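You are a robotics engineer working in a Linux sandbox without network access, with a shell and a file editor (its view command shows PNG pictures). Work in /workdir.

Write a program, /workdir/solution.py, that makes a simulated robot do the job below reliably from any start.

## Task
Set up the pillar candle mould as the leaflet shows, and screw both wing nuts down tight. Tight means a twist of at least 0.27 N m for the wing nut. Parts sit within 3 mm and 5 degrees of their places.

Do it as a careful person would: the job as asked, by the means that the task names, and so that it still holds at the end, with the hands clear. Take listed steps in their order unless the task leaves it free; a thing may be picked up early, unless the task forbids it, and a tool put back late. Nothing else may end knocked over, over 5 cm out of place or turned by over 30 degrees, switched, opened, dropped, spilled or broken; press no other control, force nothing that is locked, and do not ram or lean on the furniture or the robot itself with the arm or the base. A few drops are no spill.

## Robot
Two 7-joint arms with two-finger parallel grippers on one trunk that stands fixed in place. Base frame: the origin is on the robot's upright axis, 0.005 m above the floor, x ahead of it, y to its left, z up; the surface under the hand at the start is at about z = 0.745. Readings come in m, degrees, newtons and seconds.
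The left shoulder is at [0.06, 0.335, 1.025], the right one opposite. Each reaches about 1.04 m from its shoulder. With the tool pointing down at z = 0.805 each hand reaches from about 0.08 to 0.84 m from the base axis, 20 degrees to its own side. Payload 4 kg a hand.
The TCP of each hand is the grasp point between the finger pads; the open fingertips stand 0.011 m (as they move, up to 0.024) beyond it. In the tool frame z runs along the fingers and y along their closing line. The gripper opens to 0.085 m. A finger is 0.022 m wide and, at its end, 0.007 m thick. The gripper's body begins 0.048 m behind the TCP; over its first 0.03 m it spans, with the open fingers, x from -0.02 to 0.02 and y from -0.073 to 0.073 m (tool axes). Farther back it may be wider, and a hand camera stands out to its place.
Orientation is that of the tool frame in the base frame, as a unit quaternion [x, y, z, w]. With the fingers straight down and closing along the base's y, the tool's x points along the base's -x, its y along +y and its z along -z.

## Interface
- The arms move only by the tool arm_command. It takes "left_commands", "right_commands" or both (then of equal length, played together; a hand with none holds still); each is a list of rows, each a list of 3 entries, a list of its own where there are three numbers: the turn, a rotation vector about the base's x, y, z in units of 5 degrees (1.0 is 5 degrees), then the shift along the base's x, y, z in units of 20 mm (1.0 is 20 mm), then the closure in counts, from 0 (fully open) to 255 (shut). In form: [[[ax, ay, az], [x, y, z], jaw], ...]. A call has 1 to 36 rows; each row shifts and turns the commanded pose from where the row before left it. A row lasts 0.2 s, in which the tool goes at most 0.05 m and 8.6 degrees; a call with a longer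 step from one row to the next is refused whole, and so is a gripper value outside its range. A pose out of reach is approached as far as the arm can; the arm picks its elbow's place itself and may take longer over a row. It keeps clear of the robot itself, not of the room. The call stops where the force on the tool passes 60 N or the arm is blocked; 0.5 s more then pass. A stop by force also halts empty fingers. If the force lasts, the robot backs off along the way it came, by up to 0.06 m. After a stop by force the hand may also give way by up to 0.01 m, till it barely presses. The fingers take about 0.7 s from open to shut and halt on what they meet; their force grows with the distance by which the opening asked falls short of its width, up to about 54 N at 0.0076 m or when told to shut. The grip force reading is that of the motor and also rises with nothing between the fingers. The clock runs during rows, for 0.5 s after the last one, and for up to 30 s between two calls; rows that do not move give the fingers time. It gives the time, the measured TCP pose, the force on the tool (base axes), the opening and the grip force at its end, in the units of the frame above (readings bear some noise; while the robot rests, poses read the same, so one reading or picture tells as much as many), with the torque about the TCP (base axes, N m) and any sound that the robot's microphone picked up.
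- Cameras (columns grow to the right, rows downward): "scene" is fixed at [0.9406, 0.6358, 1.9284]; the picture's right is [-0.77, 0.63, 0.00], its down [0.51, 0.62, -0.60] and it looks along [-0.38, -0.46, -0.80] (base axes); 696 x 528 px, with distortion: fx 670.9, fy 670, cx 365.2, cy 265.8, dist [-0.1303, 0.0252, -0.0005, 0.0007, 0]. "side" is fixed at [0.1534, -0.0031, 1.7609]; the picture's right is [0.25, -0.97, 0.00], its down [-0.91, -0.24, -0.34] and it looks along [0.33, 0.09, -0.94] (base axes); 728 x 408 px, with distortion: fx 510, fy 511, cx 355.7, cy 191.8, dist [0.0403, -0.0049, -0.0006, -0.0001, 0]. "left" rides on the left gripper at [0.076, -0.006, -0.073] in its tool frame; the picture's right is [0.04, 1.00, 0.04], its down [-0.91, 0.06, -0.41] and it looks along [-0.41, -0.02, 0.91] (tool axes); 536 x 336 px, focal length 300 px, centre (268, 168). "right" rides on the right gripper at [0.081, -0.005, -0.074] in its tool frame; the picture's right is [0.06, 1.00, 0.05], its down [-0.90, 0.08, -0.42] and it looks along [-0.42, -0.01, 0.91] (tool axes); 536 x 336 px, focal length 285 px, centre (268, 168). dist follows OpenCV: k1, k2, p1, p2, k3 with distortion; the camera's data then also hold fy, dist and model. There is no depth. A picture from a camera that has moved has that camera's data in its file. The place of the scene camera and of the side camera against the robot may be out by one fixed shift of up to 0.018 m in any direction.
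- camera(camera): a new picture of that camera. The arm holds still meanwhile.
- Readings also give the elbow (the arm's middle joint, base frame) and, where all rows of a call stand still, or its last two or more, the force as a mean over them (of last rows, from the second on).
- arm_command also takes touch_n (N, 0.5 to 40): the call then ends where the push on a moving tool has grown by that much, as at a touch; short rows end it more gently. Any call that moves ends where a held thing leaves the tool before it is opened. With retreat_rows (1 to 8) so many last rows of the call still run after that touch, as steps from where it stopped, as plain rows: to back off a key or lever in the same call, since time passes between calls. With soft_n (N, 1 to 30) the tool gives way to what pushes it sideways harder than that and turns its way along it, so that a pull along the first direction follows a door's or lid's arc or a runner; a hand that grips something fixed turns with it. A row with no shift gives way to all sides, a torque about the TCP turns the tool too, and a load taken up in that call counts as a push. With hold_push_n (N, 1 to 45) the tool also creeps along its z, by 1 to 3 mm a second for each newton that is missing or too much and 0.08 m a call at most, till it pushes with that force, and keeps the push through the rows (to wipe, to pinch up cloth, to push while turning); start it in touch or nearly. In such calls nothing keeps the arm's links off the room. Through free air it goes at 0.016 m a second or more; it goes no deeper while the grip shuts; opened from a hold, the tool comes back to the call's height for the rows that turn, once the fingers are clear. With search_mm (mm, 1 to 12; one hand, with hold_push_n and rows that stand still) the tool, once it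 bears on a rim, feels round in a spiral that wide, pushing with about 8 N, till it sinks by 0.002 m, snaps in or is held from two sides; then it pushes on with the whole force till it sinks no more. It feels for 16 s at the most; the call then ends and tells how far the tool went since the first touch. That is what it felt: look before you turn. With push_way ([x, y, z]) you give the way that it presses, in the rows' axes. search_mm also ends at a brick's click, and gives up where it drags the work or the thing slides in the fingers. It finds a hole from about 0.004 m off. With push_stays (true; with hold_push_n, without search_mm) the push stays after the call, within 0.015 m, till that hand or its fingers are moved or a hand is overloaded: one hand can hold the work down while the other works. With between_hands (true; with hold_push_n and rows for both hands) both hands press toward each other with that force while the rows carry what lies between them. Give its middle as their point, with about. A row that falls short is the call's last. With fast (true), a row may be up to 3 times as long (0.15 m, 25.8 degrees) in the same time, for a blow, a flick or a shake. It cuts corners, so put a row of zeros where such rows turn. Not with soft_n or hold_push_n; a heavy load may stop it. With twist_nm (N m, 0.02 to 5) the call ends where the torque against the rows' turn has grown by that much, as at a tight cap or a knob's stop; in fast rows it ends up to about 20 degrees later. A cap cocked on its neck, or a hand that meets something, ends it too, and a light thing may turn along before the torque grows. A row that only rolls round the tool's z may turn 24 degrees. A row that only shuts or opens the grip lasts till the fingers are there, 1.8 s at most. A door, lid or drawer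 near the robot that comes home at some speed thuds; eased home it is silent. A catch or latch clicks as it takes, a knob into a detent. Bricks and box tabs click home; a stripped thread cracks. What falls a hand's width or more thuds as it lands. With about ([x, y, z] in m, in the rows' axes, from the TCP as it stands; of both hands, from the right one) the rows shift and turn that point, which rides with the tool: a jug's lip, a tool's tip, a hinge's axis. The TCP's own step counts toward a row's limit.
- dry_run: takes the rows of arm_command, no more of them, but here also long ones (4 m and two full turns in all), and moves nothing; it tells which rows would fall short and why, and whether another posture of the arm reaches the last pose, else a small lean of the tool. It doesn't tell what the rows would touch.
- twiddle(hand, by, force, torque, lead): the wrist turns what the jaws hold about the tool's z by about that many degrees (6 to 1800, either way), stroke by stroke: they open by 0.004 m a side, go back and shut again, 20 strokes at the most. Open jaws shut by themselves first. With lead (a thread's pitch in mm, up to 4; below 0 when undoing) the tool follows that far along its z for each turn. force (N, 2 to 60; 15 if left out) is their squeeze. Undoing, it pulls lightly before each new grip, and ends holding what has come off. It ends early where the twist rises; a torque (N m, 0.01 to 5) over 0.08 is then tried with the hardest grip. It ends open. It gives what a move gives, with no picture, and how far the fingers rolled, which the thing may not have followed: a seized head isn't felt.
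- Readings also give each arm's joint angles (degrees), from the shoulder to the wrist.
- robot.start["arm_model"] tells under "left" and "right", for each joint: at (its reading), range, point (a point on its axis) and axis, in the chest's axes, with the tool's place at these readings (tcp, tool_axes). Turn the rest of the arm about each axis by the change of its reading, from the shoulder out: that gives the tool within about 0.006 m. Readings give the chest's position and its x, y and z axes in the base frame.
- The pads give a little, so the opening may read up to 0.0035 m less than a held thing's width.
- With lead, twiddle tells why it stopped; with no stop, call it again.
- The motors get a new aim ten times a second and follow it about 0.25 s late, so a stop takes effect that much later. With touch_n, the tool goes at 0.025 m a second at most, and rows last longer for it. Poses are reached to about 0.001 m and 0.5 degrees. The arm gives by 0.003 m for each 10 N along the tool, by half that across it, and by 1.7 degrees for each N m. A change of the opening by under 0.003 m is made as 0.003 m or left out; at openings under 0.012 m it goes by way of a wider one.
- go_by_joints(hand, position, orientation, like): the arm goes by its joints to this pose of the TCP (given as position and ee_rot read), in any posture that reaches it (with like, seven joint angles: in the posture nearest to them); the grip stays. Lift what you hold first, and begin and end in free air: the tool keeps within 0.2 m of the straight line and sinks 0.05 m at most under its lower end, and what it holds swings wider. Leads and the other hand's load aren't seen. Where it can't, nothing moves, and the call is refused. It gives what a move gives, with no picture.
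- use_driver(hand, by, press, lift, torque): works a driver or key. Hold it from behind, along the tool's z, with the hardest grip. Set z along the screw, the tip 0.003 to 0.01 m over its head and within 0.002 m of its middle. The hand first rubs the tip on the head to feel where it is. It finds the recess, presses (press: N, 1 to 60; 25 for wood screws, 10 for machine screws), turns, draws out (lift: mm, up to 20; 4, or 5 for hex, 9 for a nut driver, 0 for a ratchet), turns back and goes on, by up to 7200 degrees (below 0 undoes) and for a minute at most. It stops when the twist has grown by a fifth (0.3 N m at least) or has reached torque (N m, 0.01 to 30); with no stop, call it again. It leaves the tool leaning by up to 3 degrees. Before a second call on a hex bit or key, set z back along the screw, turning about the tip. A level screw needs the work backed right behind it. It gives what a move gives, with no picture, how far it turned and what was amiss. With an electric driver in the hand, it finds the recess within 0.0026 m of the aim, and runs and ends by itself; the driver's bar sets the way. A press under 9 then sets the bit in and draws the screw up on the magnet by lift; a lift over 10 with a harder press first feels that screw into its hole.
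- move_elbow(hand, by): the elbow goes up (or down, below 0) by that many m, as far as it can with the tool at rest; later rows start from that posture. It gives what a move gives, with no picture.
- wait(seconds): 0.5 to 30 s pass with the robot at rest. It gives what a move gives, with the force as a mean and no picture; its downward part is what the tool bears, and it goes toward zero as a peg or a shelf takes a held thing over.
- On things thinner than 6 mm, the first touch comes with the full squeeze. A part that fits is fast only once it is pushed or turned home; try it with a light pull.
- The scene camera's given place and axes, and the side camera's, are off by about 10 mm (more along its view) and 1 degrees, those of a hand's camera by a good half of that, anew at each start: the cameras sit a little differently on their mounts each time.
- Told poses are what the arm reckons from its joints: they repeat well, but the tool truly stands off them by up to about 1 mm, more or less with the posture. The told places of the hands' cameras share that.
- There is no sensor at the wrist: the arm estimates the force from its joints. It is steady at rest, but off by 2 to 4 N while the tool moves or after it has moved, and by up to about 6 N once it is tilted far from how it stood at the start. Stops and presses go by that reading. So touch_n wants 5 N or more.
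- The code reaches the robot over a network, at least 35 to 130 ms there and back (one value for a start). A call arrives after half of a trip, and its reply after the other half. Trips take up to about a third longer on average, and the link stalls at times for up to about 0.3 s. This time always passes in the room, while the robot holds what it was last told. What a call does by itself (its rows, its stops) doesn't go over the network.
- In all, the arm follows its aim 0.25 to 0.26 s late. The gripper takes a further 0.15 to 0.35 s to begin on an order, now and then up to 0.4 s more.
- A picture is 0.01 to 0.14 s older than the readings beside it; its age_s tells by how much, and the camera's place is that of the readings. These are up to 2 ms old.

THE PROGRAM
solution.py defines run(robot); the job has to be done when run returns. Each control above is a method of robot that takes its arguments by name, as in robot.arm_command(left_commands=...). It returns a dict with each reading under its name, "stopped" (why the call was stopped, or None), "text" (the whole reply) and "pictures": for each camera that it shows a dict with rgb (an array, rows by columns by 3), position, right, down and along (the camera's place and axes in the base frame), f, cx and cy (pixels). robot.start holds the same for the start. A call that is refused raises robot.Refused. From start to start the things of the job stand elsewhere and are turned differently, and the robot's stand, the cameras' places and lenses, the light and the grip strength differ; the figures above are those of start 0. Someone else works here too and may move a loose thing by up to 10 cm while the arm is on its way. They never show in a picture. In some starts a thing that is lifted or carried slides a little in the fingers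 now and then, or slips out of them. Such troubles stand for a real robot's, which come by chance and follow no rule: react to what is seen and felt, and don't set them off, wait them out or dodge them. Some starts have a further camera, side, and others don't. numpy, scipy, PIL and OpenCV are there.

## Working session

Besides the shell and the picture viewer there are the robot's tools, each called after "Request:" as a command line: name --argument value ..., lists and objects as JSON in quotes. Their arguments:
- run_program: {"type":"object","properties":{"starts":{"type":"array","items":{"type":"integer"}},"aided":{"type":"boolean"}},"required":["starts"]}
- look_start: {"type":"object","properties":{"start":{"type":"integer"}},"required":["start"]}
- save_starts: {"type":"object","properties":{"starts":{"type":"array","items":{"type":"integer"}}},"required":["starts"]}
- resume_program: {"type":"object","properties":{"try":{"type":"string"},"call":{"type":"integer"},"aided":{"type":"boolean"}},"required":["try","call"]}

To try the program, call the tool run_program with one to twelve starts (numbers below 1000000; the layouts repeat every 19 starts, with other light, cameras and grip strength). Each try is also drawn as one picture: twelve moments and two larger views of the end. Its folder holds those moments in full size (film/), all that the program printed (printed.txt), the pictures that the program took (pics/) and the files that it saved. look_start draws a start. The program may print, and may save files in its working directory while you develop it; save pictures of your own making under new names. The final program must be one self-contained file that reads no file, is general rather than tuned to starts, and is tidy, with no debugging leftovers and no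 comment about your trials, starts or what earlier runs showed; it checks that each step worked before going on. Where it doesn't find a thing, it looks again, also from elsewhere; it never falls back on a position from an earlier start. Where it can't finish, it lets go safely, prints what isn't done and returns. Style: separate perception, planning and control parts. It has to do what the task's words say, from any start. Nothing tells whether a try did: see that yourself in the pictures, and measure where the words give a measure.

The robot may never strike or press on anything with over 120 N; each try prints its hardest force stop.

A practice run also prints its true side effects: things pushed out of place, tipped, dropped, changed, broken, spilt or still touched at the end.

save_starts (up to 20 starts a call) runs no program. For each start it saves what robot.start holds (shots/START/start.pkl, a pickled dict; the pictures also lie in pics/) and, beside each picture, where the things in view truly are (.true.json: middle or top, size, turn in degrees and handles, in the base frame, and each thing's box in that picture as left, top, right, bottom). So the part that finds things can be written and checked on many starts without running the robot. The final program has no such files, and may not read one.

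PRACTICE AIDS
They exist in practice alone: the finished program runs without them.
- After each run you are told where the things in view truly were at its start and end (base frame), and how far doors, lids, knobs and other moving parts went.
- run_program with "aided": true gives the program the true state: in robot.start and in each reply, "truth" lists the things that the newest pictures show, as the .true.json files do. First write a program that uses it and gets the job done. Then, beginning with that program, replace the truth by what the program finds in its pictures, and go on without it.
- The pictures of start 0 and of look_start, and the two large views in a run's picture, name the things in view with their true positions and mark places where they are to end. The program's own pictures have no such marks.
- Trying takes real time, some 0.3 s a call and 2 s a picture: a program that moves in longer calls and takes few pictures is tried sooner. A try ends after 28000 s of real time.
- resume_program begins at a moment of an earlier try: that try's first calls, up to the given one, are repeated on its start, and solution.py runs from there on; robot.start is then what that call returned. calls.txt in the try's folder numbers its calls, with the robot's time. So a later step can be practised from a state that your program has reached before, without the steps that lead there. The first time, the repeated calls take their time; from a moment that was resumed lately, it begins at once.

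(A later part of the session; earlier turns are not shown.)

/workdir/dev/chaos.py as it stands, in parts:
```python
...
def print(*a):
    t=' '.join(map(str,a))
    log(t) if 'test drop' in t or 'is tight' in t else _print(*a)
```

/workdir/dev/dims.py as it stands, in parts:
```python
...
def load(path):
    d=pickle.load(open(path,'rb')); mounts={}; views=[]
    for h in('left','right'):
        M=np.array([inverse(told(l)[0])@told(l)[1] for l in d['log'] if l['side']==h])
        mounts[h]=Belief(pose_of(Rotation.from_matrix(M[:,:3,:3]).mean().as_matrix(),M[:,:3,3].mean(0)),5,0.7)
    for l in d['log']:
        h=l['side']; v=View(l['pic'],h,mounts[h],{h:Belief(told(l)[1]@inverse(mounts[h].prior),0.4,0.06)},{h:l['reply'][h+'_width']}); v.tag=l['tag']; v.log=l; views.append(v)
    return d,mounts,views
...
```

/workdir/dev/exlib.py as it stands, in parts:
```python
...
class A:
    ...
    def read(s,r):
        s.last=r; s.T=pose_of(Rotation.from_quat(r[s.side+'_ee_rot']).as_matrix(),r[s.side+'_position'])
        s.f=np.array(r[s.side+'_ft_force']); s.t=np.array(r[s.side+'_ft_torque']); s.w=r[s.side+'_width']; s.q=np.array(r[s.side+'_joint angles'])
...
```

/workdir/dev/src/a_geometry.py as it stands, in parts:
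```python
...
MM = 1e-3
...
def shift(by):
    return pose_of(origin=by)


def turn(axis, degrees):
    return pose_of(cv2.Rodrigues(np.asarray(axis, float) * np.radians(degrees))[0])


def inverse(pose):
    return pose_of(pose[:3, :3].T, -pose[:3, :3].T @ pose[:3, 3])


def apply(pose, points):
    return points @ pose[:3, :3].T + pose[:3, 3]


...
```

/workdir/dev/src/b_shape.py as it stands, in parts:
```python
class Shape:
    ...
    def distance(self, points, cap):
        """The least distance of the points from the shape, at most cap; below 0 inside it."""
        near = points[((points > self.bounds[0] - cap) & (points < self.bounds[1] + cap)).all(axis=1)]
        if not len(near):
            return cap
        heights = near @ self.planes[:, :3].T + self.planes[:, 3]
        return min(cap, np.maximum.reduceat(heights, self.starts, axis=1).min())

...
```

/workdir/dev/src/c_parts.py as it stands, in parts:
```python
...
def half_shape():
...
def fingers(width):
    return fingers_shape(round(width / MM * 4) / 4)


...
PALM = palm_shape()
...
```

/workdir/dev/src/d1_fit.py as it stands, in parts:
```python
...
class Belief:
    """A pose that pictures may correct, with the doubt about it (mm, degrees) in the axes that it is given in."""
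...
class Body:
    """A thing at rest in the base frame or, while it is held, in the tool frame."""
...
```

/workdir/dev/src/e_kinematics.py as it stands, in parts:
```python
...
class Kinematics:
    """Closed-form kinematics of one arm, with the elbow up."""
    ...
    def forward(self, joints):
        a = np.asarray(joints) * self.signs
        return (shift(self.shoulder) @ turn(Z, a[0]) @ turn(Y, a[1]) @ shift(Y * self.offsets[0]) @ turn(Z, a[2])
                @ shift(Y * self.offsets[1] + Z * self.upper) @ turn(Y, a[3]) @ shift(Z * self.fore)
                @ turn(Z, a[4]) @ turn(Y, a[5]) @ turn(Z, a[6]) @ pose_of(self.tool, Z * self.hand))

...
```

```bash
cd /workdir; cat dev/src/f2_grasps.py dev/src/d3_find.py
```

```text
GAP = 5 * MM


@dataclass
class Grasp:
    """The tool's pose in the part's frame, the part's width there and how far back the fingers are clear of it."""
    tool: np.ndarray
    width: float
    standoff: float
    rough: bool

    @property
    def opening(self):
        return self.width + 2 * GAP

    def fits(self, width):
        """Whether fingers that have halted at this width hold the part."""
        return width > 2 * MM and (self.rough or abs(width - self.width) < 3.5 * MM)


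class Grasps:
    """All grasps of one kind of part, as arrays. Those with the same attitude differ only by a few millimetres."""

    def __init__(self, kind, holds, rough=False):
        mm, rows = kind.scale * MM, []
        for attitude, (hold, side, angle) in enumerate(itertools.product(holds, (1, -1), np.arange(0, 360, 7.5))):
            frame = shift(np.array(hold.point) * mm) @ turn(hold.closing, angle) @ swing(Y, side * hold.closing)
            tip = fingertip(hold.width * mm)
            for rank, depth in enumerate(hold.depths):
                for offset in (0, *hold.offsets, *np.negative(hold.offsets)):
                    rows.append((frame @ shift([offset * MM, 0, depth * mm - tip]), hold.width * mm,
                                 hold.cost + rank + abs(offset) / 8, attitude))
        self.kind, self.rough = kind, rough
        self.tools, self.widths, self.costs, self.attitudes = map(np.array, zip(*rows))

    def __getitem__(self, index):
        tool, width = self.tools[index], self.widths[index]
        nearest = apply(inverse(tool), self.kind.shape.skin)[:, 2].min()
        return Grasp(tool, width, min(fingertip(width) - nearest + 12 * MM, 0.06), self.rough)

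    def above(self, pose, level):
        """Which grasps of the part at this pose keep the hand over the level."""
        up, height = np.split(pose[2] @ self.tools, [3], axis=1)
        tips = (height[:, 0] + up[:, 2] * fingertip(self.widths) - abs(up[:, 0]) * 11 * MM
                - abs(up[:, 1]) * self.widths / 2)
        palm = (height + up @ np.vstack(PALM.corners).T).min(axis=1)
        return (tips > level - 0.5 * MM) & (palm > level + 5 * MM)


def pinches(kind, pose):
    """Rough holds all round the part as it lies, which serve to take it out of a tight place."""
    skin = kind.shape.skin / (kind.scale * MM)
    centre = skin.mean(axis=0)
    depth = -((skin - centre) @ pose[2, :3]).min()
    for way in range(0, 180, 9):
        closing = heading(way) @ pose[:3, :3]
        across, length = (skin - centre) @ closing, np.ptp(skin @ np.cross(pose[2, :3], closing))
        if np.ptp(across) < 65:
            yield Hold(centre + closing * (across.min() + across.max()) / 2, closing, np.ptp(across),
                       (depth - 1.5, depth / 2, 0), (4, 8, *np.arange(20, length / 4, 12)), np.ptp(across) * length / 1500)


class Stop:
    """A pose in which a part is picked up or let go, with the cost of each grasp there for each arm.

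    Let go, the part comes to rest at the stop called then, or in the seat with the given number.
    """

    def __init__(self, grasps, pose, arms, bodies, seat=None, toll=0.0, most_lean=80):
        self.grasps, self.pose, self.bodies, self.seat, self.toll = grasps, pose, bodies, seat, toll
        self.then, self.checked, kind = self, set(), grasps.kind
        lean = np.degrees(np.arccos(np.clip(-grasps.tools[:, :3, 2] @ pose[2, :3], -1, 1)))
        if seat is None:
            fitting = (lean < most_lean) & grasps.above(pose, apply(pose, kind.shape.skin)[:, 2].min())
            costs, lift = (lean / 35) ** 2, 0.03
        else:
            fitting = (lean < 1) & (grasps.costs == 0) if kind.screwed else lean < 25
            costs, lift = (lean / 10) ** 2, kind.entry[2]
        self.costs = np.full((len(arms), len(lean)), np.inf, np.float32)
        if fitting.any():
            _, first, back = np.unique(grasps.attitudes[fitting], return_index=True, return_inverse=True)
            tools = pose @ grasps.tools[fitting][first]
            for row, arm in zip(self.costs, arms):
                comfort = arm.kinematics.solve(np.r_[tools, shift(Z * lift) @ tools])[1].reshape(2, -1).mean(axis=0)
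                row[fitting] = (costs + grasps.costs / 2)[fitting] + comfort[back]

    def toll_from(self, source):
        return self.toll + apart(source.pose, self.pose)[1] / 120 * (self.seat is None)

    def check(self, index):
        """Adds what the things around make this grasp cost; tells whether that had been done before."""
        if index in self.checked:
            return True
        self.checked.add(index)
        grasp, part = self.grasps[index], self.grasps.kind.body(self.pose)
        tool = self.pose @ grasp.tool
        way = [tool @ shift(-Z * back) for back in np.linspace(0, grasp.standoff, 4)]
        grounds = [body for body in self.bodies if body.kind in GROUNDS]
        things = [body for body in self.bodies if body.kind not in GROUNDS]

        def crowded(margin):
            """Only the ground may come nearer than the margin, and only from below."""
            hands = [(fingers(grasp.width), tool)] + [(fingers(grasp.opening), pose) for pose in way]
            return any(touches(shape, pose, things, margin)
                       or touches(shape, shift(Z * (margin + 0.6 * MM)) @ pose, grounds, margin) for shape, pose in hands)

        if any(touches(PALM, pose, self.bodies, 5 * MM) for pose in way[::3]):
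            self.costs[:, self.grasps.attitudes == self.grasps.attitudes[index]] += 2
            self.costs[:, index] = np.inf
        elif (crowded(MM) or touches(PALM, tool, [part], 3 * MM)
              or any(touches(fingers(grasp.opening), pose, [part], 2 * MM) for pose in way)):
            self.costs[:, index] = np.inf
        else:
            self.costs[:, index] += 3 * crowded(2.5 * MM) + crowded(6 * MM) + touches(PALM, tool, things, 0.02)
        return False


@dataclass
class Transfer:
    """One move of a part: by which arm, with which grasp, and to which stop."""
    arm: object
    grasp: Grasp
    target: Stop


def best_transfer(source, target, arms):
    """The cheapest transfer between two stops and its cost, which is infinite if there is none."""
    while True:
        costs = source.costs + target.costs
        arm, index = np.unravel_index(costs.argmin(), costs.shape)
        if np.isinf(costs[arm, index]) or (source.check(index) and target.check(index)):
            return Transfer(arms[arm], source.grasps[index], target), costs[arm, index] + target.toll_from(source)


def first_transfer(source, targets, arms):
    """The first of the cheapest chain of transfers from the source into a seat, by an A* search."""
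    def expand(stop, spent, first):
        for target in targets:
            bound = spent + (stop.costs + target.costs).min() + target.toll_from(stop) + rest[target.then]
            heapq.heappush(queue, (bound, next(order), spent, stop, target, first))

    finish = np.min([target.costs for target in targets if target.seat is not None], axis=0)
    rest = {stop: 0 if stop.seat is not None else min((stop.costs + finish).min(), finish.min() + 15)
            for stop in targets}
    queue, order, reached = [], itertools.count(), set()
    expand(source, 0, None)
    while queue and np.isfinite(queue[0][0]):
        bound, _, spent, stop, target, first = heapq.heappop(queue)
        if target.then in reached:
            continue
        transfer, cost = best_transfer(stop, target, arms)
        if spent + cost + rest[target.then] > bound + 0.01:
            heapq.heappush(queue, (spent + cost + rest[target.then], next(order), spent, stop, target, first))
        elif target.seat is not None:
            return first or transfer
        else:
            reached.add(target.then)
            expand(target.then, spent + cost, first or transfer)
    return None


class Planner:
    """Chooses the next transfer of one part. Tool poses like the shunned ones cost extra."""

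    def __init__(self, scene, part, arms, shunned):
        self.scene, self.part, self.arms, self.shunned = scene, part, arms, shunned
        self.kind, self.bodies = scene.kit[part.kind], scene.obstacles(part)

    def plan(self):
        grasps = Grasps(self.kind, self.kind.holds)
        source, seats = self._stop(grasps, self.part.pose), self._seats(grasps)
        return (first_transfer(source, seats, self.arms)
                or first_transfer(source, seats + self._rests(grasps), self.arms) or self._pull_clear())

    def _stop(self, grasps, pose, **traits):
        stop = Stop(grasps, pose, self.arms, self.bodies, **traits)
        for tool in self.shunned:
            if np.linalg.norm(tool[:3, 3] - pose[:3, 3]) < 2 * self.kind.shape.radius + 0.02:
                off = inverse(tool) @ pose @ grasps.tools - np.eye(4)
                stop.costs += 3 * (abs(off[:, :3]) < [0.15, 0.15, 0.15, 0.012]).all(axis=(1, 2))
        return stop

    def _seats(self, grasps):
        kind = self.kind
        turns = [turn(Z, yaw) for yaw in range(0, 360, 30)] if kind.screwed else kind.symmetries
        return [self._stop(grasps, self.scene.base.pose @ kind.seats[seat] @ same, seat=seat)
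                for seat in self.scene.free_seats(kind) for same in turns]

    @cached_property
    def _spots(self):
        """A few level places with room for the part, near it and around the mould, each with its toll."""
        scene, part, table = self.scene, self.part, self.scene.table
        free = (ndimage.distance_transform_edt(table.top) * Plan.STEP > 0.04) & ~Plan.footprint(scene.things(part))
        room = sum(ndimage.distance_transform_edt(level & free) for level in (table.raised, table.bare & ~table.raised))
        room = np.minimum(room * Plan.STEP - part.shape.radius, 0.04)
        places = Plan.places(np.argwhere(room > 0.015)[::7])
        spots = np.c_[places, table.ground(places)]
        tolls = 8 + 10 * np.linalg.norm(spots - part.middle, axis=1) - 60 * Plan.at(room, places)
        anchors = [part.middle, *(part.middle + ring(0.1, 0, 3)), *(scene.base.middle + ring(0.18, 0, 6)[1:])]
        chosen = {(40 * np.linalg.norm(places - anchor[:2], axis=1) + tolls).argmin() for anchor in anchors if len(spots)}
        return [(spots[i], tolls[i]) for i in sorted(chosen)]

    def _rests(self, grasps):
        """The stops at which the part may be put down on its way, to be turned over or gripped anew."""
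        kind, stops = self.kind, []
        for (spot, toll), yaw, lie in itertools.product(self._spots, range(0, 360, 30), kind.lies[:2]):
            frame = shift(spot) @ turn(Z, yaw)
            rest = self._stop(grasps, frame @ kind.resting(lie), toll=toll)
            stops.append(rest)
            for share in (0.55, 1) if kind.slack and lie is kind.lies[0] else ():
                tilted = frame @ kind.resting(turn(X, share * kind.slack))
                stops.append(self._stop(grasps, tilted, toll=toll + 1.5 * share ** 2))
                stops[-1].then = rest
        return stops

    def _pull_clear(self):
        grasps = Grasps(self.kind, pinches(self.kind, self.part.pose), rough=True)
        source, lying = self._stop(grasps, self.part.pose), self.kind.resting(pose_of(self.part.pose[:3, :3]))
        options = [best_transfer(source, self._stop(grasps, shift(spot) @ lying, toll=toll, most_lean=20), self.arms)
                   for spot, toll in self._spots]
        transfer, cost = min(options, key=lambda option: option[1], default=(None, np.inf))
        return transfer if np.isfinite(cost) else None


LEVEL = (0.03, 0.03, 30)


def scan(views, model, poses, reach, step, others=()):
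    """Slides the model over the level about each pose; gives the support and place for each, best first."""
    offsets = lattice(reach, step) @ np.eye(2, 3)
    support, counts = np.zeros((len(poses), len(offsets))), np.full(len(poses), 8)
    for view in views:
        eye, lens, free = view.pose[:3, 3], view.lens, unknown_pixels(view, tuple(others), 0)
        slides = (lens @ offsets.T).astype(np.float32)[..., None]
        for i, pose in enumerate(poses):
            points, tangents = model.shape.sketch_from((eye - pose[:3, 3]) @ pose[:3, :3])
            rays, leads = lens @ (apply(pose, points) - eye).T, lens @ pose[:3, :3] @ tangents.T
            pixels = rays[:2] / np.maximum(rays[2], MM)
            along = leads[:2] - pixels * leads[2]
            shown = view.frames(pixels.T) & (np.hypot(*along) > 0.3 * view.focal)
            shown[shown] = free[pixels[1, shown].astype(int), pixels[0, shown].astype(int)]
            u, v, depth = rays[:, None, shown].astype(np.float32) + slides
            support[i] += edge_support(view, u / depth, v / depth, np.c_[-along[1], along[0]][shown])
            counts[i] += shown.sum()
    results = [(row.max() / count, shift(offsets[row.argmax()]) @ pose) for row, count, pose in zip(support, counts, poses)]
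    return sorted(results, key=lambda result: -result[0])


@lru_cache(maxsize=24)
def unknown_pixels(view, known, margin):
    return ~view.silhouette(known, margin) & ~view.silhouette([view.fingers], 6)


def find_base(views, height):
    """The mould's base, roughly, as the blue patch that its edges fit best."""
    model, found = Body("base", base_shape(), None), []
    for view in views:
        blue = cv2.morphologyEx(seen_as("blue", [view], height).astype(np.uint8), cv2.MORPH_CLOSE, disc(8))
        _, _, sizes, middles = cv2.connectedComponentsWithStats(cv2.morphologyEx(blue, cv2.MORPH_OPEN, disc(15)))
        for middle in middles[1:][sizes[1:, cv2.CC_STAT_AREA] * Plan.STEP ** 2 > 0.008]:
            place = np.r_[Plan.places(middle[::-1]), height]
            poses = [shift(place + (place - view.pose[:3, 3]) * farther) @ turn(Z, yaw)
                     for farther in (0, 0.06) for yaw in range(0, 180, 4)]
            base = model.at(scan([view], model, poses, 0.036, 0.003)[0][1], 50, LEVEL)
            fit([(view, base)], [base.belief], reaches=(5, 3, 2))
            found.append((agreement([view], base), base))
    merit, base = max(found, key=lambda pair: pair[0], default=(0, None))
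    return base if merit > 0.45 else None


def calibrate(views, base, pads=False):
    """Fits the cameras' mounts and the base's pose and size to all views; gives the factor of the size."""
    views = [view for view in views if len(view.outline(base)[0]) > 100]
    free = [base.belief, *{view.mount: None for view in views}]
    sightings = [(view, base) for view in views]
    growth = fit(sightings, free, reaches=(40, 20, 10, 6, 4), sized=base)
    sightings += [(view, view.fingers) for view in views if pads]
    return growth * fit(sightings, free + [view.stance for view in views], reaches=(7, 5, 3, 2, 2), sized=base)


def find_fixture(views, model, poses, reach, step, others):
    """A thing that stands level within reach of one of the poses, and how well the pictures bear it out."""
    body = model.at(scan(views, model, poses, reach, step, others)[0][1], (50, 50, 0.5), LEVEL)
    fit([(view, body) for view in views], [body.belief], others, reaches=(6, 4, 3, 2))
    return body, agreement(views, body, others)


def find_leaflet(views, base):
    poses = [shift(base.pose[:3, 3] + [ahead, aside, 0]) @ turn(Z, yaw)
             for ahead in (0.14, 0.26) for aside in (-0.12, 0, 0.12) for yaw in np.arange(-15, 15.1, 1.5)]
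    return find_fixture(views, Body("leaflet", leaflet_shape(), None), poses, 0.061, 0.004, [base])


def find_sticks(views, board, others):
    sides, found = np.ptp(board.shape.bounds, axis=0)[:2] / MM, []
    for quarter in range(4):
        model = Body("sticks", sticks_shape(*np.roll(sides, quarter)), None)
        found.append(find_fixture(views, model, [board.pose @ turn(Z, 90 * quarter)], 6.1 * MM, MM, others))
    return max(found, key=lambda result: result[1])


def plain_pixels(view, area, leeway):
    """The pixels whose colour is like most of those in the area."""
    colours = tints(view)[area][::5]
    if len(colours) < 30:
        return area
    usual = abs(colours - np.median(colours, axis=0)) < [0.08, 0.08, 0.3]
    colours = colours[usual.all(axis=1)] if usual.all(axis=1).sum() > 10 else colours
    off = tints(view) - colours.mean(axis=0)
    return (off @ np.linalg.inv(np.cov(colours.T) + np.diag(leeway) ** 2) * off).sum(axis=2) < 16


@lru_cache(maxsize=12)
def oddities(view, table):
    """The pixels over the table that have neither its colour nor that of a board in their place."""
    clear = ~view.silhouette([view.fingers], 6)
    odd = clear & table.seen_in(view)
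    bare = odd & ~view.silhouette(table.boards, 4)
    odd &= ~plain_pixels(view, bare & materials(view)["table"], (0.01, 0.01, 0.07))
    for board in table.boards:
        whole = view.silhouette([board], 4)
        inner = cv2.erode(whole.astype(np.uint8), disc(12)) > 0
        odd &= ~(whole & plain_pixels(view, inner & clear, (0.012, 0.012, 0.06)))
    return cv2.morphologyEx(odd.astype(np.uint8), cv2.MORPH_OPEN, disc(1)) > 0


def unexplained(views, table, above, known):
    """The cells of the plan over which, so far above the table, most views show something unknown."""
    odd, seen = np.zeros(Plan.SIZE), np.zeros(Plan.SIZE)
    for view in views:
        unknown = unknown_pixels(view, tuple(known), 3)
        flat = Plan.laid_flat(view, oddities(view, table) & unknown, table.height + above).astype(np.uint8)
        near = cv2.dilate(cv2.morphologyEx(flat, cv2.MORPH_OPEN, disc(2)), disc((6 * MM + above / 2) / Plan.STEP)) > 0
        odd += near
        seen += near | Plan.laid_flat(view, unknown, table.height + above)
    return odd > 0.55 * seen


def overlap(views, body, table, others):
    """How well the body's silhouette matches what is odd at and about it, from 0 to 1."""
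    both = either = 0
    for view in views:
        free = unknown_pixels(view, tuple(other for other in others if other is not body), 3)
        margin = min(30, 0.015 * view.focal / view.project(body.middle)[1])
        own, odd = view.silhouette([body]) & free, oddities(view, table) & view.silhouette([body], margin) & free
        both, either = both + (own & odd).sum(), either + (own | odd).sum()
    return both / (either + 20)


def unhidden(views, body, others):
    """The share of the body's edges that the other bodies leave in sight."""
    shown, whole = (sum(len(view.outline(body, hiding)[0]) for view in views) for hiding in (others, ()))
    return shown / (whole + 10)


def plausible(views, body, table, others):
    """Whether the body rests on something, is not sunk into anything and is not mostly hidden."""
    solids = [table.slab, *table.boards, *others]
    return (unhidden(views, body, others) > 0.35 and touches(body.shape, body.pose, solids, 6 * MM)
            and not touches(body.shape, body.pose, solids, -5 * MM))


def merit(views, body, table, others):
    """How surely the body is there, from 0 to 1."""
    evidence = 0.7 * agreement(views, body, others) + 0.3 * overlap(views, body, table, others)
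    return evidence if plausible(views, body, table, others) else evidence / 2


def search(kind, lie, views, table, others, region):
    """Candidates for a part that lies this way with its middle over the region of the plan, as (merit, body)."""
    tile, model, rest, rough = 0.04, kind.body(None), kind.resting(lie), []
    above = apply(rest, kind.shape.middle)[2] + BOARD * MM / 2
    places = Plan.places(np.argwhere(region & unexplained(views, table, above, others)))
    radius = np.linalg.norm(apply(rest, kind.shape.skin)[:, :2], axis=1).max()
    period = min([apart(same, np.eye(4))[1] for same in kind.symmetries[1:]
                  if tilt_of(rest @ same @ inverse(rest)) < 1], default=360)
    for place in np.unique(np.round(places / tile), axis=0) * tile:
        middle = np.r_[place, table.height + above]
        near = sorted((view for view in views if view.shows(middle + ring(tile / 2, 0, 4), [view.fingers]).all()),
                      key=lambda view: np.linalg.norm(view.pose[:3, 3] - middle))[:2]
        for ground in {table.ground(middle + corner) for corner in ring(tile * 0.7, 0, 8)} if near else ():
            poses = [shift([*place, ground]) @ turn(Z, yaw) @ rest
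                     for yaw in np.arange(0, period, np.degrees(6 * MM / radius))]
            rough += scan(near, model, poses, tile / 2 + MM, 2.5 * MM, others)[:1]
    found = []
    for _, pose in sorted(rough, key=lambda result: -result[0])[:12]:
        body = kind.body(pose, (20, 20, 3), 15)
        fit([(view, body) for view in views], [body.belief], others, reaches=(5, 3, 2, 2))
        found.append((merit(views, body, table, others), body))
    return found
```

```bash
cd /workdir; cat dev/src/d1_fit.py | sed -n 1,110p; cat > /tmp/c73b.py <<'E'
import pickle,glob
exec(''.join(open(f).read() for f in sorted(glob.glob('/workdir/dev/src/*.py'))))
np.set_printoptions(precision=0,suppress=True,linewidth=200)
d=pickle.load(open('runs/027_start73/tape.pkl','rb')); R=d['rec']
K=Kinematics(d['start']['arm_model']['left'],np.array(d['start']['chest position']))
half=Body('half',half_shape(),Belief(shift([.591,-.095,.754])@turn(Z,-13)))
def dist(shape,pose): return min(half.shape.distance(apply(inverse(half.pose)@pose,shape.skin),1),shape.distance(apply(inverse(pose)@half.pose,half.shape.skin),1))
prev=None
for i in range(312,334):
    n,k,r=R[i-1]
    if n=='camera': continue
    q=np.array(r['left_joint angles'])
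    if prev is not None:
        print(i,n,q,[f"{dist(PALM,K.forward(j))/MM:.0f}/{dist(fingers(r['left_width']),K.forward(j))/MM:.0f}" for j in np.linspace(prev,q,9)],np.array(r['left_ft_force']))
    prev=q
E
OMP_NUM_THREADS=1 python3 /tmp/c73b.py | cut -c1-230
```

```text
# ======================================================================
# Perception: shapes are fitted to the edges in the hand cameras' pictures
# ======================================================================

HALO = {"fingers": 0.7, "board": -1.5, "sticks": -0.5}


class Belief:
    """A pose that pictures may correct, with the doubt about it (mm, degrees) in the axes that it is given in."""

    def __init__(self, pose, place=50.0, angle=50.0):
        self.renew(pose, place, angle)

    def renew(self, pose, place, angle):
        self.pose = self.prior = pose
        self.place, self.angle = place, angle

    def doubt(self):
        return np.r_[np.broadcast_to(self.place, 3) * MM, np.radians(np.broadcast_to(self.angle, 3))]

    def drift(self):
        return np.r_[self.pose[:3, 3] - self.prior[:3, 3], twist_of(self.pose @ inverse(self.prior))[3:]]

    def correct(self, twist):
        self.pose = about(self.pose[:3, 3], nudge(twist)) @ self.pose


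@dataclass(eq=False)
class Body:
    """A thing at rest in the base frame or, while it is held, in the tool frame."""
    kind: str
    shape: Shape
    belief: Belief
    held: bool = False

    @property
    def pose(self):
        return self.belief.pose

    @property
    def middle(self):
        return apply(self.pose, self.shape.middle)

    def at(self, pose, *doubt, held=False):
        return Body(self.kind, self.shape, Belief(pose, *doubt), held)


def touches(shape, pose, bodies, margin):
    """Whether the shape at this pose comes nearer than the margin to one of the bodies."""
    for body in bodies:
        local = inverse(body.pose) @ pose
        middle = apply(local, shape.middle)
        if np.linalg.norm(middle - np.clip(middle, *body.shape.bounds)) > shape.radius + margin:
            continue
        if (body.shape.distance(apply(local, shape.skin), margin) < margin
                or shape.distance(apply(inverse(local), body.shape.skin), margin) < margin):
            return True
    return False


def camera_pose(picture):
    axes = Rotation.from_matrix(np.c_[picture["right"], picture["down"], picture["along"]]).as_matrix()
    return pose_of(axes, picture["position"])


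class View:
    """A picture of a hand's camera. The mount is the camera's pose on the tool, the stance the tool's."""

    def __init__(self, picture, mount, width):
        self.rgb, self.mount = picture["rgb"], mount
        self.focal, self.centre = picture["f"], np.array([picture["cx"], picture["cy"]]) - 0.5
        self.stance = Belief(camera_pose(picture) @ inverse(mount.prior), 0.4, 0.06)
        self.fingers = Body("fingers", fingers(width), Belief(np.eye(4)), held=True)
        rows, columns = np.indices(self.rgb.shape[:2])
        rise = np.linalg.inv(self.lens)[2]
        self.downward = columns * rise[0] + rows * rise[1] + rise[2] < -0.1

    @property
    def pose(self):
        return self.stance.pose @ self.mount.pose

    @property
    def lens(self):
        """From a ray in the base frame's axes to its pixel, in homogeneous form."""
        return np.r_[np.c_[np.eye(2) * self.focal, self.centre], [Z]] @ self.pose[:3, :3].T

    def pose_of(self, body):
        return self.stance.pose @ body.pose if body.held else body.pose

    def project(self, points):
        local = apply(inverse(self.pose), points)
        depth = np.maximum(local[..., 2], 1e-3)
        return local[..., :2] / depth[..., None] * self.focal + self.centre, depth

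    def frames(self, pixels, margin=3):
        return ((pixels > margin) & (pixels < np.array(self.rgb.shape[1::-1]) - 1 - margin)).all(axis=-1)

    def shows(self, points, others):
        """Which points are in the picture and not behind the other bodies."""
        shown = self.frames(self.project(points)[0])
        for other in others:
            local = inverse(self.pose_of(other))
            shown[shown] = ~other.shape.hides(apply(local, self.pose[:3, 3]), apply(local, points[shown]),
                                              HALO.get(other.kind, 0.3) * MM)
        return shown

    def silhouette(self, bodies, grown=0):
        """Which pixels the bodies cover."""
        mask = np.zeros(self.rgb.shape[:2], np.uint8)
        for body in bodies:
313 go_by_joints [ -1. -25.  -0. 110.  -0.  90.   1.] ['317/262', '317/262', '317/262', '317/262', '317/262', '317/262', '317/262', '317/262', '317/262'] [-1.  0. -1.]
314 arm_command [ -1. -25.  -0. 110.  -0.  90.   1.] ['317/267', '317/267', '317/267', '317/267', '317/267', '317/267', '317/267', '317/267', '317/267'] [-1. -0. -2.]
315 go_by_joints [ 27.  50.  -0.  96.  10. -10.  -8.] ['317/267', '301/270', '285/259', '261/239', '236/212', '202/177', '157/131', '106/80', '52/25'] [ 1. -2.  1.]
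316 arm_command [ 27.  52.   0.  96.  10. -12.  -8.] ['52/25', '52/25', '52/25', '52/25', '52/25', '52/25', '52/25', '52/25', '52/25'] [-2. -0.  0.]
317 arm_command [ 27.  52.   0.  96.  10. -12.  -8.] ['52/25', '52/25', '52/25', '52/26', '52/26', '52/26', '52/26', '52/26', '53/26'] [-2. -0.  0.]
319 arm_command [ 28.  52.   1.  96.   9. -13.  -8.] ['53/26', '52/26', '52/26', '52/25', '51/25', '51/25', '51/24', '50/24', '50/24'] [ 0. -2. -0.]
320 arm_command [ 28.  57.   1.  90.   9. -12.  -8.] ['50/24', '49/23', '48/22', '47/22', '47/21', '46/21', '45/20', '44/19', '44/20'] [ 0. -1.  1.]
321 arm_command [ 28.  58.   1.  90.   9. -12.  -8.] ['44/20', '43/19', '43/19', '43/19', '43/19', '43/19', '42/19', '42/19', '42/19'] [-2. -0.  4.]
322 arm_command [ 28.  58.   1.  90.   9. -12.  -8.] ['42/19', '42/19', '42/19', '42/19', '42/19', '42/19', '42/18', '42/18', '42/18'] [-0. -2.  0.]
323 arm_command [ 28.  58.   1.  90.   9. -12.  -8.] ['42/18', '42/18', '42/18', '42/18', '43/18', '43/18', '43/18', '43/18', '43/18'] [-0. -2.  0.]
324 arm_command [24. 42. -5. 87. 10.  7. -6.] ['43/18', '43/19', '43/19', '45/23', '46/25', '51/28', '56/38', '63/51', '70/64'] [ 1. -1. -2.]
325 go_by_joints [ 31.  58. -13.  52.  56.  84.  68.] ['70/64', '70/40', '66/34', '61/44', '58/50', '36/74', '49/91', '63/101', '77/103'] [-3. -2. -0.]
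326 arm_command [ 30.  63. -14.  55.  58.  80.  62.] ['77/103', '72/95', '68/92', '67/92', '67/93', '63/93', '57/92', '52/92', '47/91'] [-1. -2. -1.]
327 arm_command [ 30.  64. -13.  55.  58.  79.  61.] ['47/91', '47/91', '47/92', '46/91', '46/91', '44/92', '42/91', '42/92', '42/91'] [-3. -0.  1.]
328 arm_command [ 31.  64. -13.  56.  58.  79.  61.] ['42/91', '42/91', '42/91', '42/91', '42/91', '42/91', '42/91', '42/90', '41/90'] [-3.  0.  2.]
329 arm_command [ 33.  62. -14.  54.  56.  82.  62.] ['41/90', '42/89', '41/87', '42/86', '42/84', '40/84', '43/81', '43/80', '40/78'] [-2. -1.  1.]
330 arm_command [ 33.  58. -14.  51.  55.  87.  68.] ['40/78', '40/78', '43/78', '47/78', '51/79', '54/83', '58/91', '62/98', '65/106'] [-2. -2. -0.]
331 arm_command [ 33.  58. -14.  50.  55.  87.  68.] ['65/111', '65/111', '65/111', '65/111', '66/111', '66/111', '66/111', '66/111', '66/111'] [-2. -2. -0.]
332 go_by_joints [ 18.  58. -16.  45.  34.  74.  56.] ['66/111', '68/117', '73/122', '78/128', '83/133', '89/138', '95/142', '102/146', '109/147'] [-1. -2. -0.]
333 arm_command [ 18.  58. -16.  45.  34.  74.  56.] ['109/147', '109/147', '109/147', '109/147', '109/147', '109/147', '109/147', '109/147', '109/147'] [-1. -2. -0.]
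```

```bash
cd /workdir; cat >> /tmp/c73b.py <<'E'
print()
tool=K.forward(R[326][2]['left_joint angles'])
load=inverse(tool)@shift([.7069,.158,.7545])@turn(Z,np.degrees(np.arctan2(-11,-7)))
for a,b in ((323,324),(324,325)):
    qs=np.linspace(R[a-1][2]['left_joint angles'],R[b-1][2]['left_joint angles'],21)
    print([f"{dist(half.shape,K.forward(j)@load)/MM:.0f}" for j in qs])
    print([K.forward(j)[:3,3]/MM for j in qs[::2]])
print(R[324][2]['text'][:1500])
print(R[324][1])
E
OMP_NUM_THREADS=1 python3 /tmp/c73b.py | sed -n '/^$/,$p' | cut -c1-500; cat runs/027_start73/printed.txt | head -20
```

```text
['59', '60', '61', '62', '63', '63', '64', '64', '65', '65', '65', '65', '64', '64', '64', '63', '69', '68', '67', '66', '65']
[array([715., -20., 766.]), array([717., -21., 782.]), array([718., -22., 797.]), array([719., -23., 813.]), array([720., -23., 829.]), array([720., -23., 844.]), array([719., -23., 860.]), array([719., -23., 876.]), array([718., -22., 892.]), array([716., -21., 908.]), array([714., -20., 924.])]
['65', '59', '55', '55', '55', '57', '56', '58', '58', '61', '63', '67', '69', '88', '108', '128', '147', '165', '182', '197', '212']
[array([714., -20., 924.]), array([706., -20., 905.]), array([699., -13., 888.]), array([695.,  -2., 876.]), array([693.,  14., 869.]), array([693.,  32., 866.]), array([694.,  53., 869.]), array([696.,  75., 877.]), array([698.,  97., 889.]), array([698., 118., 906.]), array([695., 138., 927.])]
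clock: 562.3
left_position: [0.6954, 0.1387, 0.9265]
left_ee_rot: [-0.464, 0.801, 0.19, 0.329]
left_ft_force: [-3.0, -2.3, -0.4]
left_ft_torque: [-0.01, -0.29, 0.28]
left_width: 0.0497
left_grip_force: 58.1
left_joint angles: [30.7, 58.0, -13.3, 52.2, 55.7, 84.4, 68.2]
left_elbow: [0.3691, 0.1531, 1.2489]
right_position: [0.2223, -0.3291, 1.125]
right_ee_rot: [0.999, 0.001, 0.044, 0.002]
right_ft_force: [0.5, 0.8, 0.0]
right_ft_torque: [-0.15, 0.1, 0.17]
right_width: 0.0851
right_grip_force: 0.1
right_joint angles: [0.0, -25.0, -0.2, 110.1, 0.2, 90.0, -0.1]
right_elbow: [-0.1179, -0.3348, 1.4061]
chest position: [-0.0001, -0.0, 1.0247]
chest axes: [[1.0, 0.0, 0.0], [0.0, 1.0, 0.0], [0.0, 0.0, 1.0]]
{'hand': 'left', 'position': [np.float64(0.6955457266354121), np.float64(0.1382849696698124), np.float64(0.9259630544687624)], 'like': [np.float64(30.15419307961095), np.float64(58.37949065275804), np.float64(-14.999999999999998), np.float64(52.13396859226193), np.float64(57.229611796639496), np.float64(85.06788889906879), np.float64(67.72277657626117)], 'orientation': [np.float64(-0.4620950293712975), np.float64(0.8003739160147074), np.float64(0.19096484344041514), np.float64(0.3307600443877698
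#190 Setback: the half is no longer where it was.
#382 Setback: the half does not go into its seat.
#441 Setback: the half does not go into its seat.
#500 Setback: the half does not go into its seat.
#559 Setback: the half does not go into its seat.
#619 Setback: the half does not go into its seat.
#678 Setback: the half does not go into its seat.
#738 Setback: the half does not go into its seat.
#798 Setback: the half does not go into its seat.
#857 Setback: the half does not go into its seat.
#917 Setback: the half does not go into its seat.
#977 Setback: the half does not go into its seat.
#1037 Setback: the half does not go into its seat.
#1097 Setback: the half does not go into its seat.
#1156 Setback: the half does not go into its seat.
#1216 Setback: the half does not go into its seat.
#1275 Setback: the half does not go into its seat.
#1301 CRASH RuntimeError('too many calls')
```

```bash
cd /workdir; cat > /tmp/gj.py <<'E'
import pickle,glob,sys
exec(''.join(open(f).read() for f in sorted(glob.glob('/workdir/dev/src/*.py'))))
np.set_printoptions(precision=0,suppress=True,linewidth=200)
rows=[]
for run in sorted(glob.glob('runs/02[67]_*')):
    try: d=pickle.load(open(run+'/tape.pkl','rb'))
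    except Exception: continue
    K={h:Kinematics(d['start']['arm_model'][h],np.array(d['start']['chest position'])) for h in('left','right')}
    T={int(l.split()[0]):float(l.split()[1]) for l in open(run+'/calls.txt') if l[0].isdigit()}
    last=d['start']; 
    for i,(n,k,r) in enumerate(d['rec'],1):
        if n=='go_by_joints':
            h=k['hand']; q0=np.array(last[h+'_joint angles']); q1=np.array(k['like'] if isinstance(r,str) else r[h+'_joint angles'])
            P=np.array([K[h].forward(j)[:3,3] for j in np.linspace(q0,q1,21)])
            sink=min(P[0,2],P[-1,2])-P[:,2].min(); dev=np.linalg.norm(P-np.linspace(P[0],P[-1],21),axis=1).max()
            prevcam=d['rec'][i-2][0]
            rows.append((run[5:],i,abs(q1-q0).max(),np.linalg.norm(P[0]-P[-1]),sink,dev,np.nan if isinstance(r,str) else r['clock']-last['clock'],abs(q1-k['like']).max(),r if isinstance(r,str) else ''))
        if not isinstance(r,str) and n!='camera': last=r
pickle.dump(rows,open('/tmp/gj.pkl','wb'))
print(len(rows))
for r in sorted(rows,key=lambda r:-r[4])[:40]: print(r[0],r[1],f'dq {r[2]:.0f} len {r[3]/MM:.0f} sink {r[4]/MM:.0f} dev {r[5]/MM:.0f} dt {r[6]:.1f} off {r[7]:.0f}',r[8][:100])
print()
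for r in sorted(rows,key=lambda r:-r[5])[:12]: print(r[0],r[1],f'dq {r[2]:.0f} len {r[3]/MM:.0f} sink {r[4]/MM:.0f} dev {r[5]/MM:.0f} dt {r[6]:.1f} off {r[7]:.0f}',r[8][:100])
print()
for r in sorted(rows,key=lambda r:-r[7])[:6]: print(r[0],r[1],f'dq {r[2]:.0f} len {r[3]/MM:.0f} sink {r[4]/MM:.0f} dev {r[5]/MM:.0f} dt {r[6]:.1f} off {r[7]:.0f}',r[8][:100])
E
OMP_NUM_THREADS=1 python3 /tmp/gj.py
```

```text
3724
027_start58 238 dq 95 len 57 sink 137 dev 138 dt 6.7 off 3 
026_start39 465 dq 148 len 45 sink 117 dev 241 dt nan off 0 it found no way there; nothing moved
026_start54 457 dq 171 len 27 sink 91 dev 286 dt 9.3 off 3 
026_start53 228 dq 111 len 76 sink 85 dev 152 dt nan off 0 it found no way there; nothing moved
027_start73 238 dq 128 len 48 sink 84 dev 121 dt 7.3 off 0 
027_start70 270 dq 96 len 36 sink 81 dev 129 dt 5.7 off 1 
027_start58 95 dq 72 len 104 sink 80 dev 98 dt 4.4 off 2 
026_start64 155 dq 118 len 44 sink 80 dev 107 dt nan off 0 it found no way there; nothing moved
027_start75 436 dq 96 len 23 sink 79 dev 87 dt nan off 0 it found no way there; nothing moved
026_start43 246 dq 93 len 24 sink 79 dev 126 dt 5.5 off 1 
027_start65 185 dq 88 len 157 sink 79 dev 84 dt nan off 0 it found no way there; nothing moved
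027_start70 192 dq 79 len 153 sink 78 dev 131 dt 5.2 off 1 
027_start71 674 dq 78 len 29 sink 77 dev 116 dt 5.0 off 1 
027_start65 175 dq 76 len 25 sink 76 dev 82 dt 4.2 off 1 
026_start55 483 dq 107 len 89 sink 75 dev 107 dt 6.1 off 2 
026_start64 295 dq 108 len 124 sink 75 dev 124 dt 6.4 off 1 
026_start47 466 dq 174 len 27 sink 75 dev 248 dt 9.8 off 3 
026_start64 246 dq 65 len 121 sink 74 dev 86 dt 5.0 off 1 
026_start43 433 dq 89 len 240 sink 73 dev 105 dt nan off 0 it found no way there; nothing moved
027_start75 594 dq 134 len 23 sink 71 dev 95 dt 7.5 off 2 
027_start59 134 dq 92 len 14 sink 69 dev 122 dt nan off 0 it found no way there; nothing moved
027_start71 854 dq 92 len 95 sink 68 dev 115 dt 5.7 off 1 
027_start58 210 dq 128 len 146 sink 67 dev 120 dt nan off 0 it found no way there; nothing moved
027_start75 213 dq 60 len 223 sink 65 dev 82 dt 5.2 off 1 
026_start54 260 dq 123 len 69 sink 65 dev 139 dt 7.4 off 2 
027_start71 379 dq 115 len 110 sink 65 dev 80 dt 6.6 off 4 
026_start50 428 dq 91 len 97 sink 62 dev 98 dt 7.5 off 0 
027_start71 740 dq 98 len 10 sink 61 dev 125 dt 5.9 off 6 
027_start62 101 dq 127 len 287 sink 61 dev 146 dt nan off 0 it found no way there; nothing moved
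026_start43 227 dq 77 len 239 sink 61 dev 115 dt 4.6 off 1 
027_start71 389 dq 73 len 50 sink 59 dev 70 dt 6.8 off 1 
027_start65 245 dq 77 len 143 sink 58 dev 98 dt 5.7 off 0 
027_start58 321 dq 73 len 47 sink 58 dev 74 dt nan off 0 it found no way there; nothing moved
027_start73 325 dq 77 len 160 sink 58 dev 67 dt 7.0 off 2 
027_start71 773 dq 105 len 27 sink 57 dev 156 dt 6.1 off 3 
027_start71 153 dq 60 len 65 sink 56 dev 59 dt 5.4 off 8 
027_start71 301 dq 207 len 21 sink 55 dev 307 dt nan off 0 it found no way there; nothing moved
027_start58 814 dq 116 len 13 sink 54 dev 73 dt nan off 0 it found no way there; nothing moved
027_start69 912 dq 58 len 31 sink 52 dev 60 dt 5.1 off 1 
027_start71 158 dq 73 len 114 sink 51 dev 75 dt 4.5 off 1 

026_start39 469 dq 155 len 234 sink 0 dev 333 dt nan off 0 it found no way there; nothing moved
027_start71 301 dq 207 len 21 sink 55 dev 307 dt nan off 0 it found no way there; nothing moved
026_start54 457 dq 171 len 27 sink 91 dev 286 dt 9.3 off 3 
027_start65 633 dq 102 len 681 sink 0 dev 269 dt 6.0 off 1 
026_start47 466 dq 174 len 27 sink 75 dev 248 dt 9.8 off 3 
026_start39 465 dq 148 len 45 sink 117 dev 241 dt nan off 0 it found no way there; nothing moved
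026_start47 267 dq 116 len 548 sink 0 dev 226 dt 6.6 off 1 
027_start58 804 dq 128 len 764 sink 0 dev 211 dt 7.2 off 1 
026_start39 516 dq 128 len 777 sink 0 dev 210 dt 7.2 off 1 
027_start71 467 dq 97 len 704 sink 0 dev 207 dt 5.2 off 2 
027_start71 495 dq 113 len 702 sink 0 dev 203 dt 6.7 off 1 
027_start59 144 dq 94 len 554 sink 0 dev 200 dt 5.5 off 1 

026_start44 83 dq 11 len 70 sink 0 dev 2 dt 1.8 off 46 
027_start71 502 dq 65 len 179 sink 0 dev 17 dt 4.0 off 40 
026_start39 67 dq 11 len 107 sink 0 dev 2 dt 1.5 off 31 
026_start64 179 dq 37 len 116 sink 0 dev 9 dt 2.4 off 22 
027_start62 1235 dq 48 len 142 sink 12 dev 26 dt 3.2 off 15 
027_start62 906 dq 47 len 142 sink 12 dev 25 dt 3.2 off 13 
```

```bash
cd /workdir; cat > /tmp/gj2.py <<'E'
import pickle,numpy as np
rows=[r for r in pickle.load(open('/tmp/gj.pkl','rb'))]
ok=[r for r in rows if not r[8]]
dq=np.array([r[2] for r in ok]); dt=np.array([r[6] for r in ok]); sink=np.array([r[4] for r in ok])*1e3
A=np.c_[np.ones_like(dq),dq]; w=np.ones(len(dq),bool)
for _ in range(5): c=np.linalg.lstsq(A[w],dt[w],rcond=None)[0]; res=dt-A@c; w=abs(res)<0.6
print(c)
for lo,hi in ((-1,5),(5,20),(20,35),(35,45),(45,50),(50,60),(60,200)):
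    m=(sink>lo)&(sink<=hi); print(lo,hi,m.sum(),np.percentile(res[m],[10,50,90,99]).round(1),'refused',sum(1 for r in rows if r[8] and lo<r[4]*1e3<=hi))
for r in rows:
    if r[8] and r[4]<.05: print(r[0],r[1],f'dq {r[2]:.0f} len {r[3]*1e3:.0f} sink {r[4]*1e3:.0f} dev {r[5]*1e3:.0f}',r[8])
E
python3 /tmp/gj2.py
```

```text
[0.83849876 0.04921119]
-1 5 2890 [-0.3  0.   1.2  8.9] refused 7
5 20 709 [-0.1  0.1  0.2  2.3] refused 2
20 35 48 [-0.   0.1  1.2  2.9] refused 1
35 45 20 [-0.1  0.1  1.6  2.1] refused 2
45 50 5 [-0.2  0.1  1.4  1.5] refused 0
50 60 7 [0.1 1.4 2.4 2.4] refused 3
60 200 21 [0.  0.2 1.2 2. ] refused 9
026_start39 466 dq 74 len 220 sink 0 dev 91 it found no way there; nothing moved
026_start39 467 dq 37 len 161 sink 0 dev 23 it found no way there; nothing moved
026_start39 469 dq 155 len 234 sink 0 dev 333 it found no way there; nothing moved
026_start39 470 dq 77 len 301 sink 0 dev 125 it found no way there; nothing moved
026_start39 472 dq 38 len 189 sink 0 dev 33 it found no way there; nothing moved
026_start39 479 dq 110 len 118 sink 0 dev 162 it found no way there; nothing moved
026_start39 526 dq 137 len 9 sink 33 dev 46 it found no way there; nothing moved
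026_start40 256 dq 167 len 46 sink 9 dev 103 it found no way there; nothing moved
026_start42 467 dq 100 len 21 sink 36 dev 123 it found no way there; nothing moved
026_start47 255 dq 112 len 14 sink 35 dev 42 it found no way there; nothing moved
026_start47 257 dq 60 len 42 sink 0 dev 11 it found no way there; nothing moved
026_start53 395 dq 155 len 70 sink 17 dev 192 it found no way there; nothing moved
```

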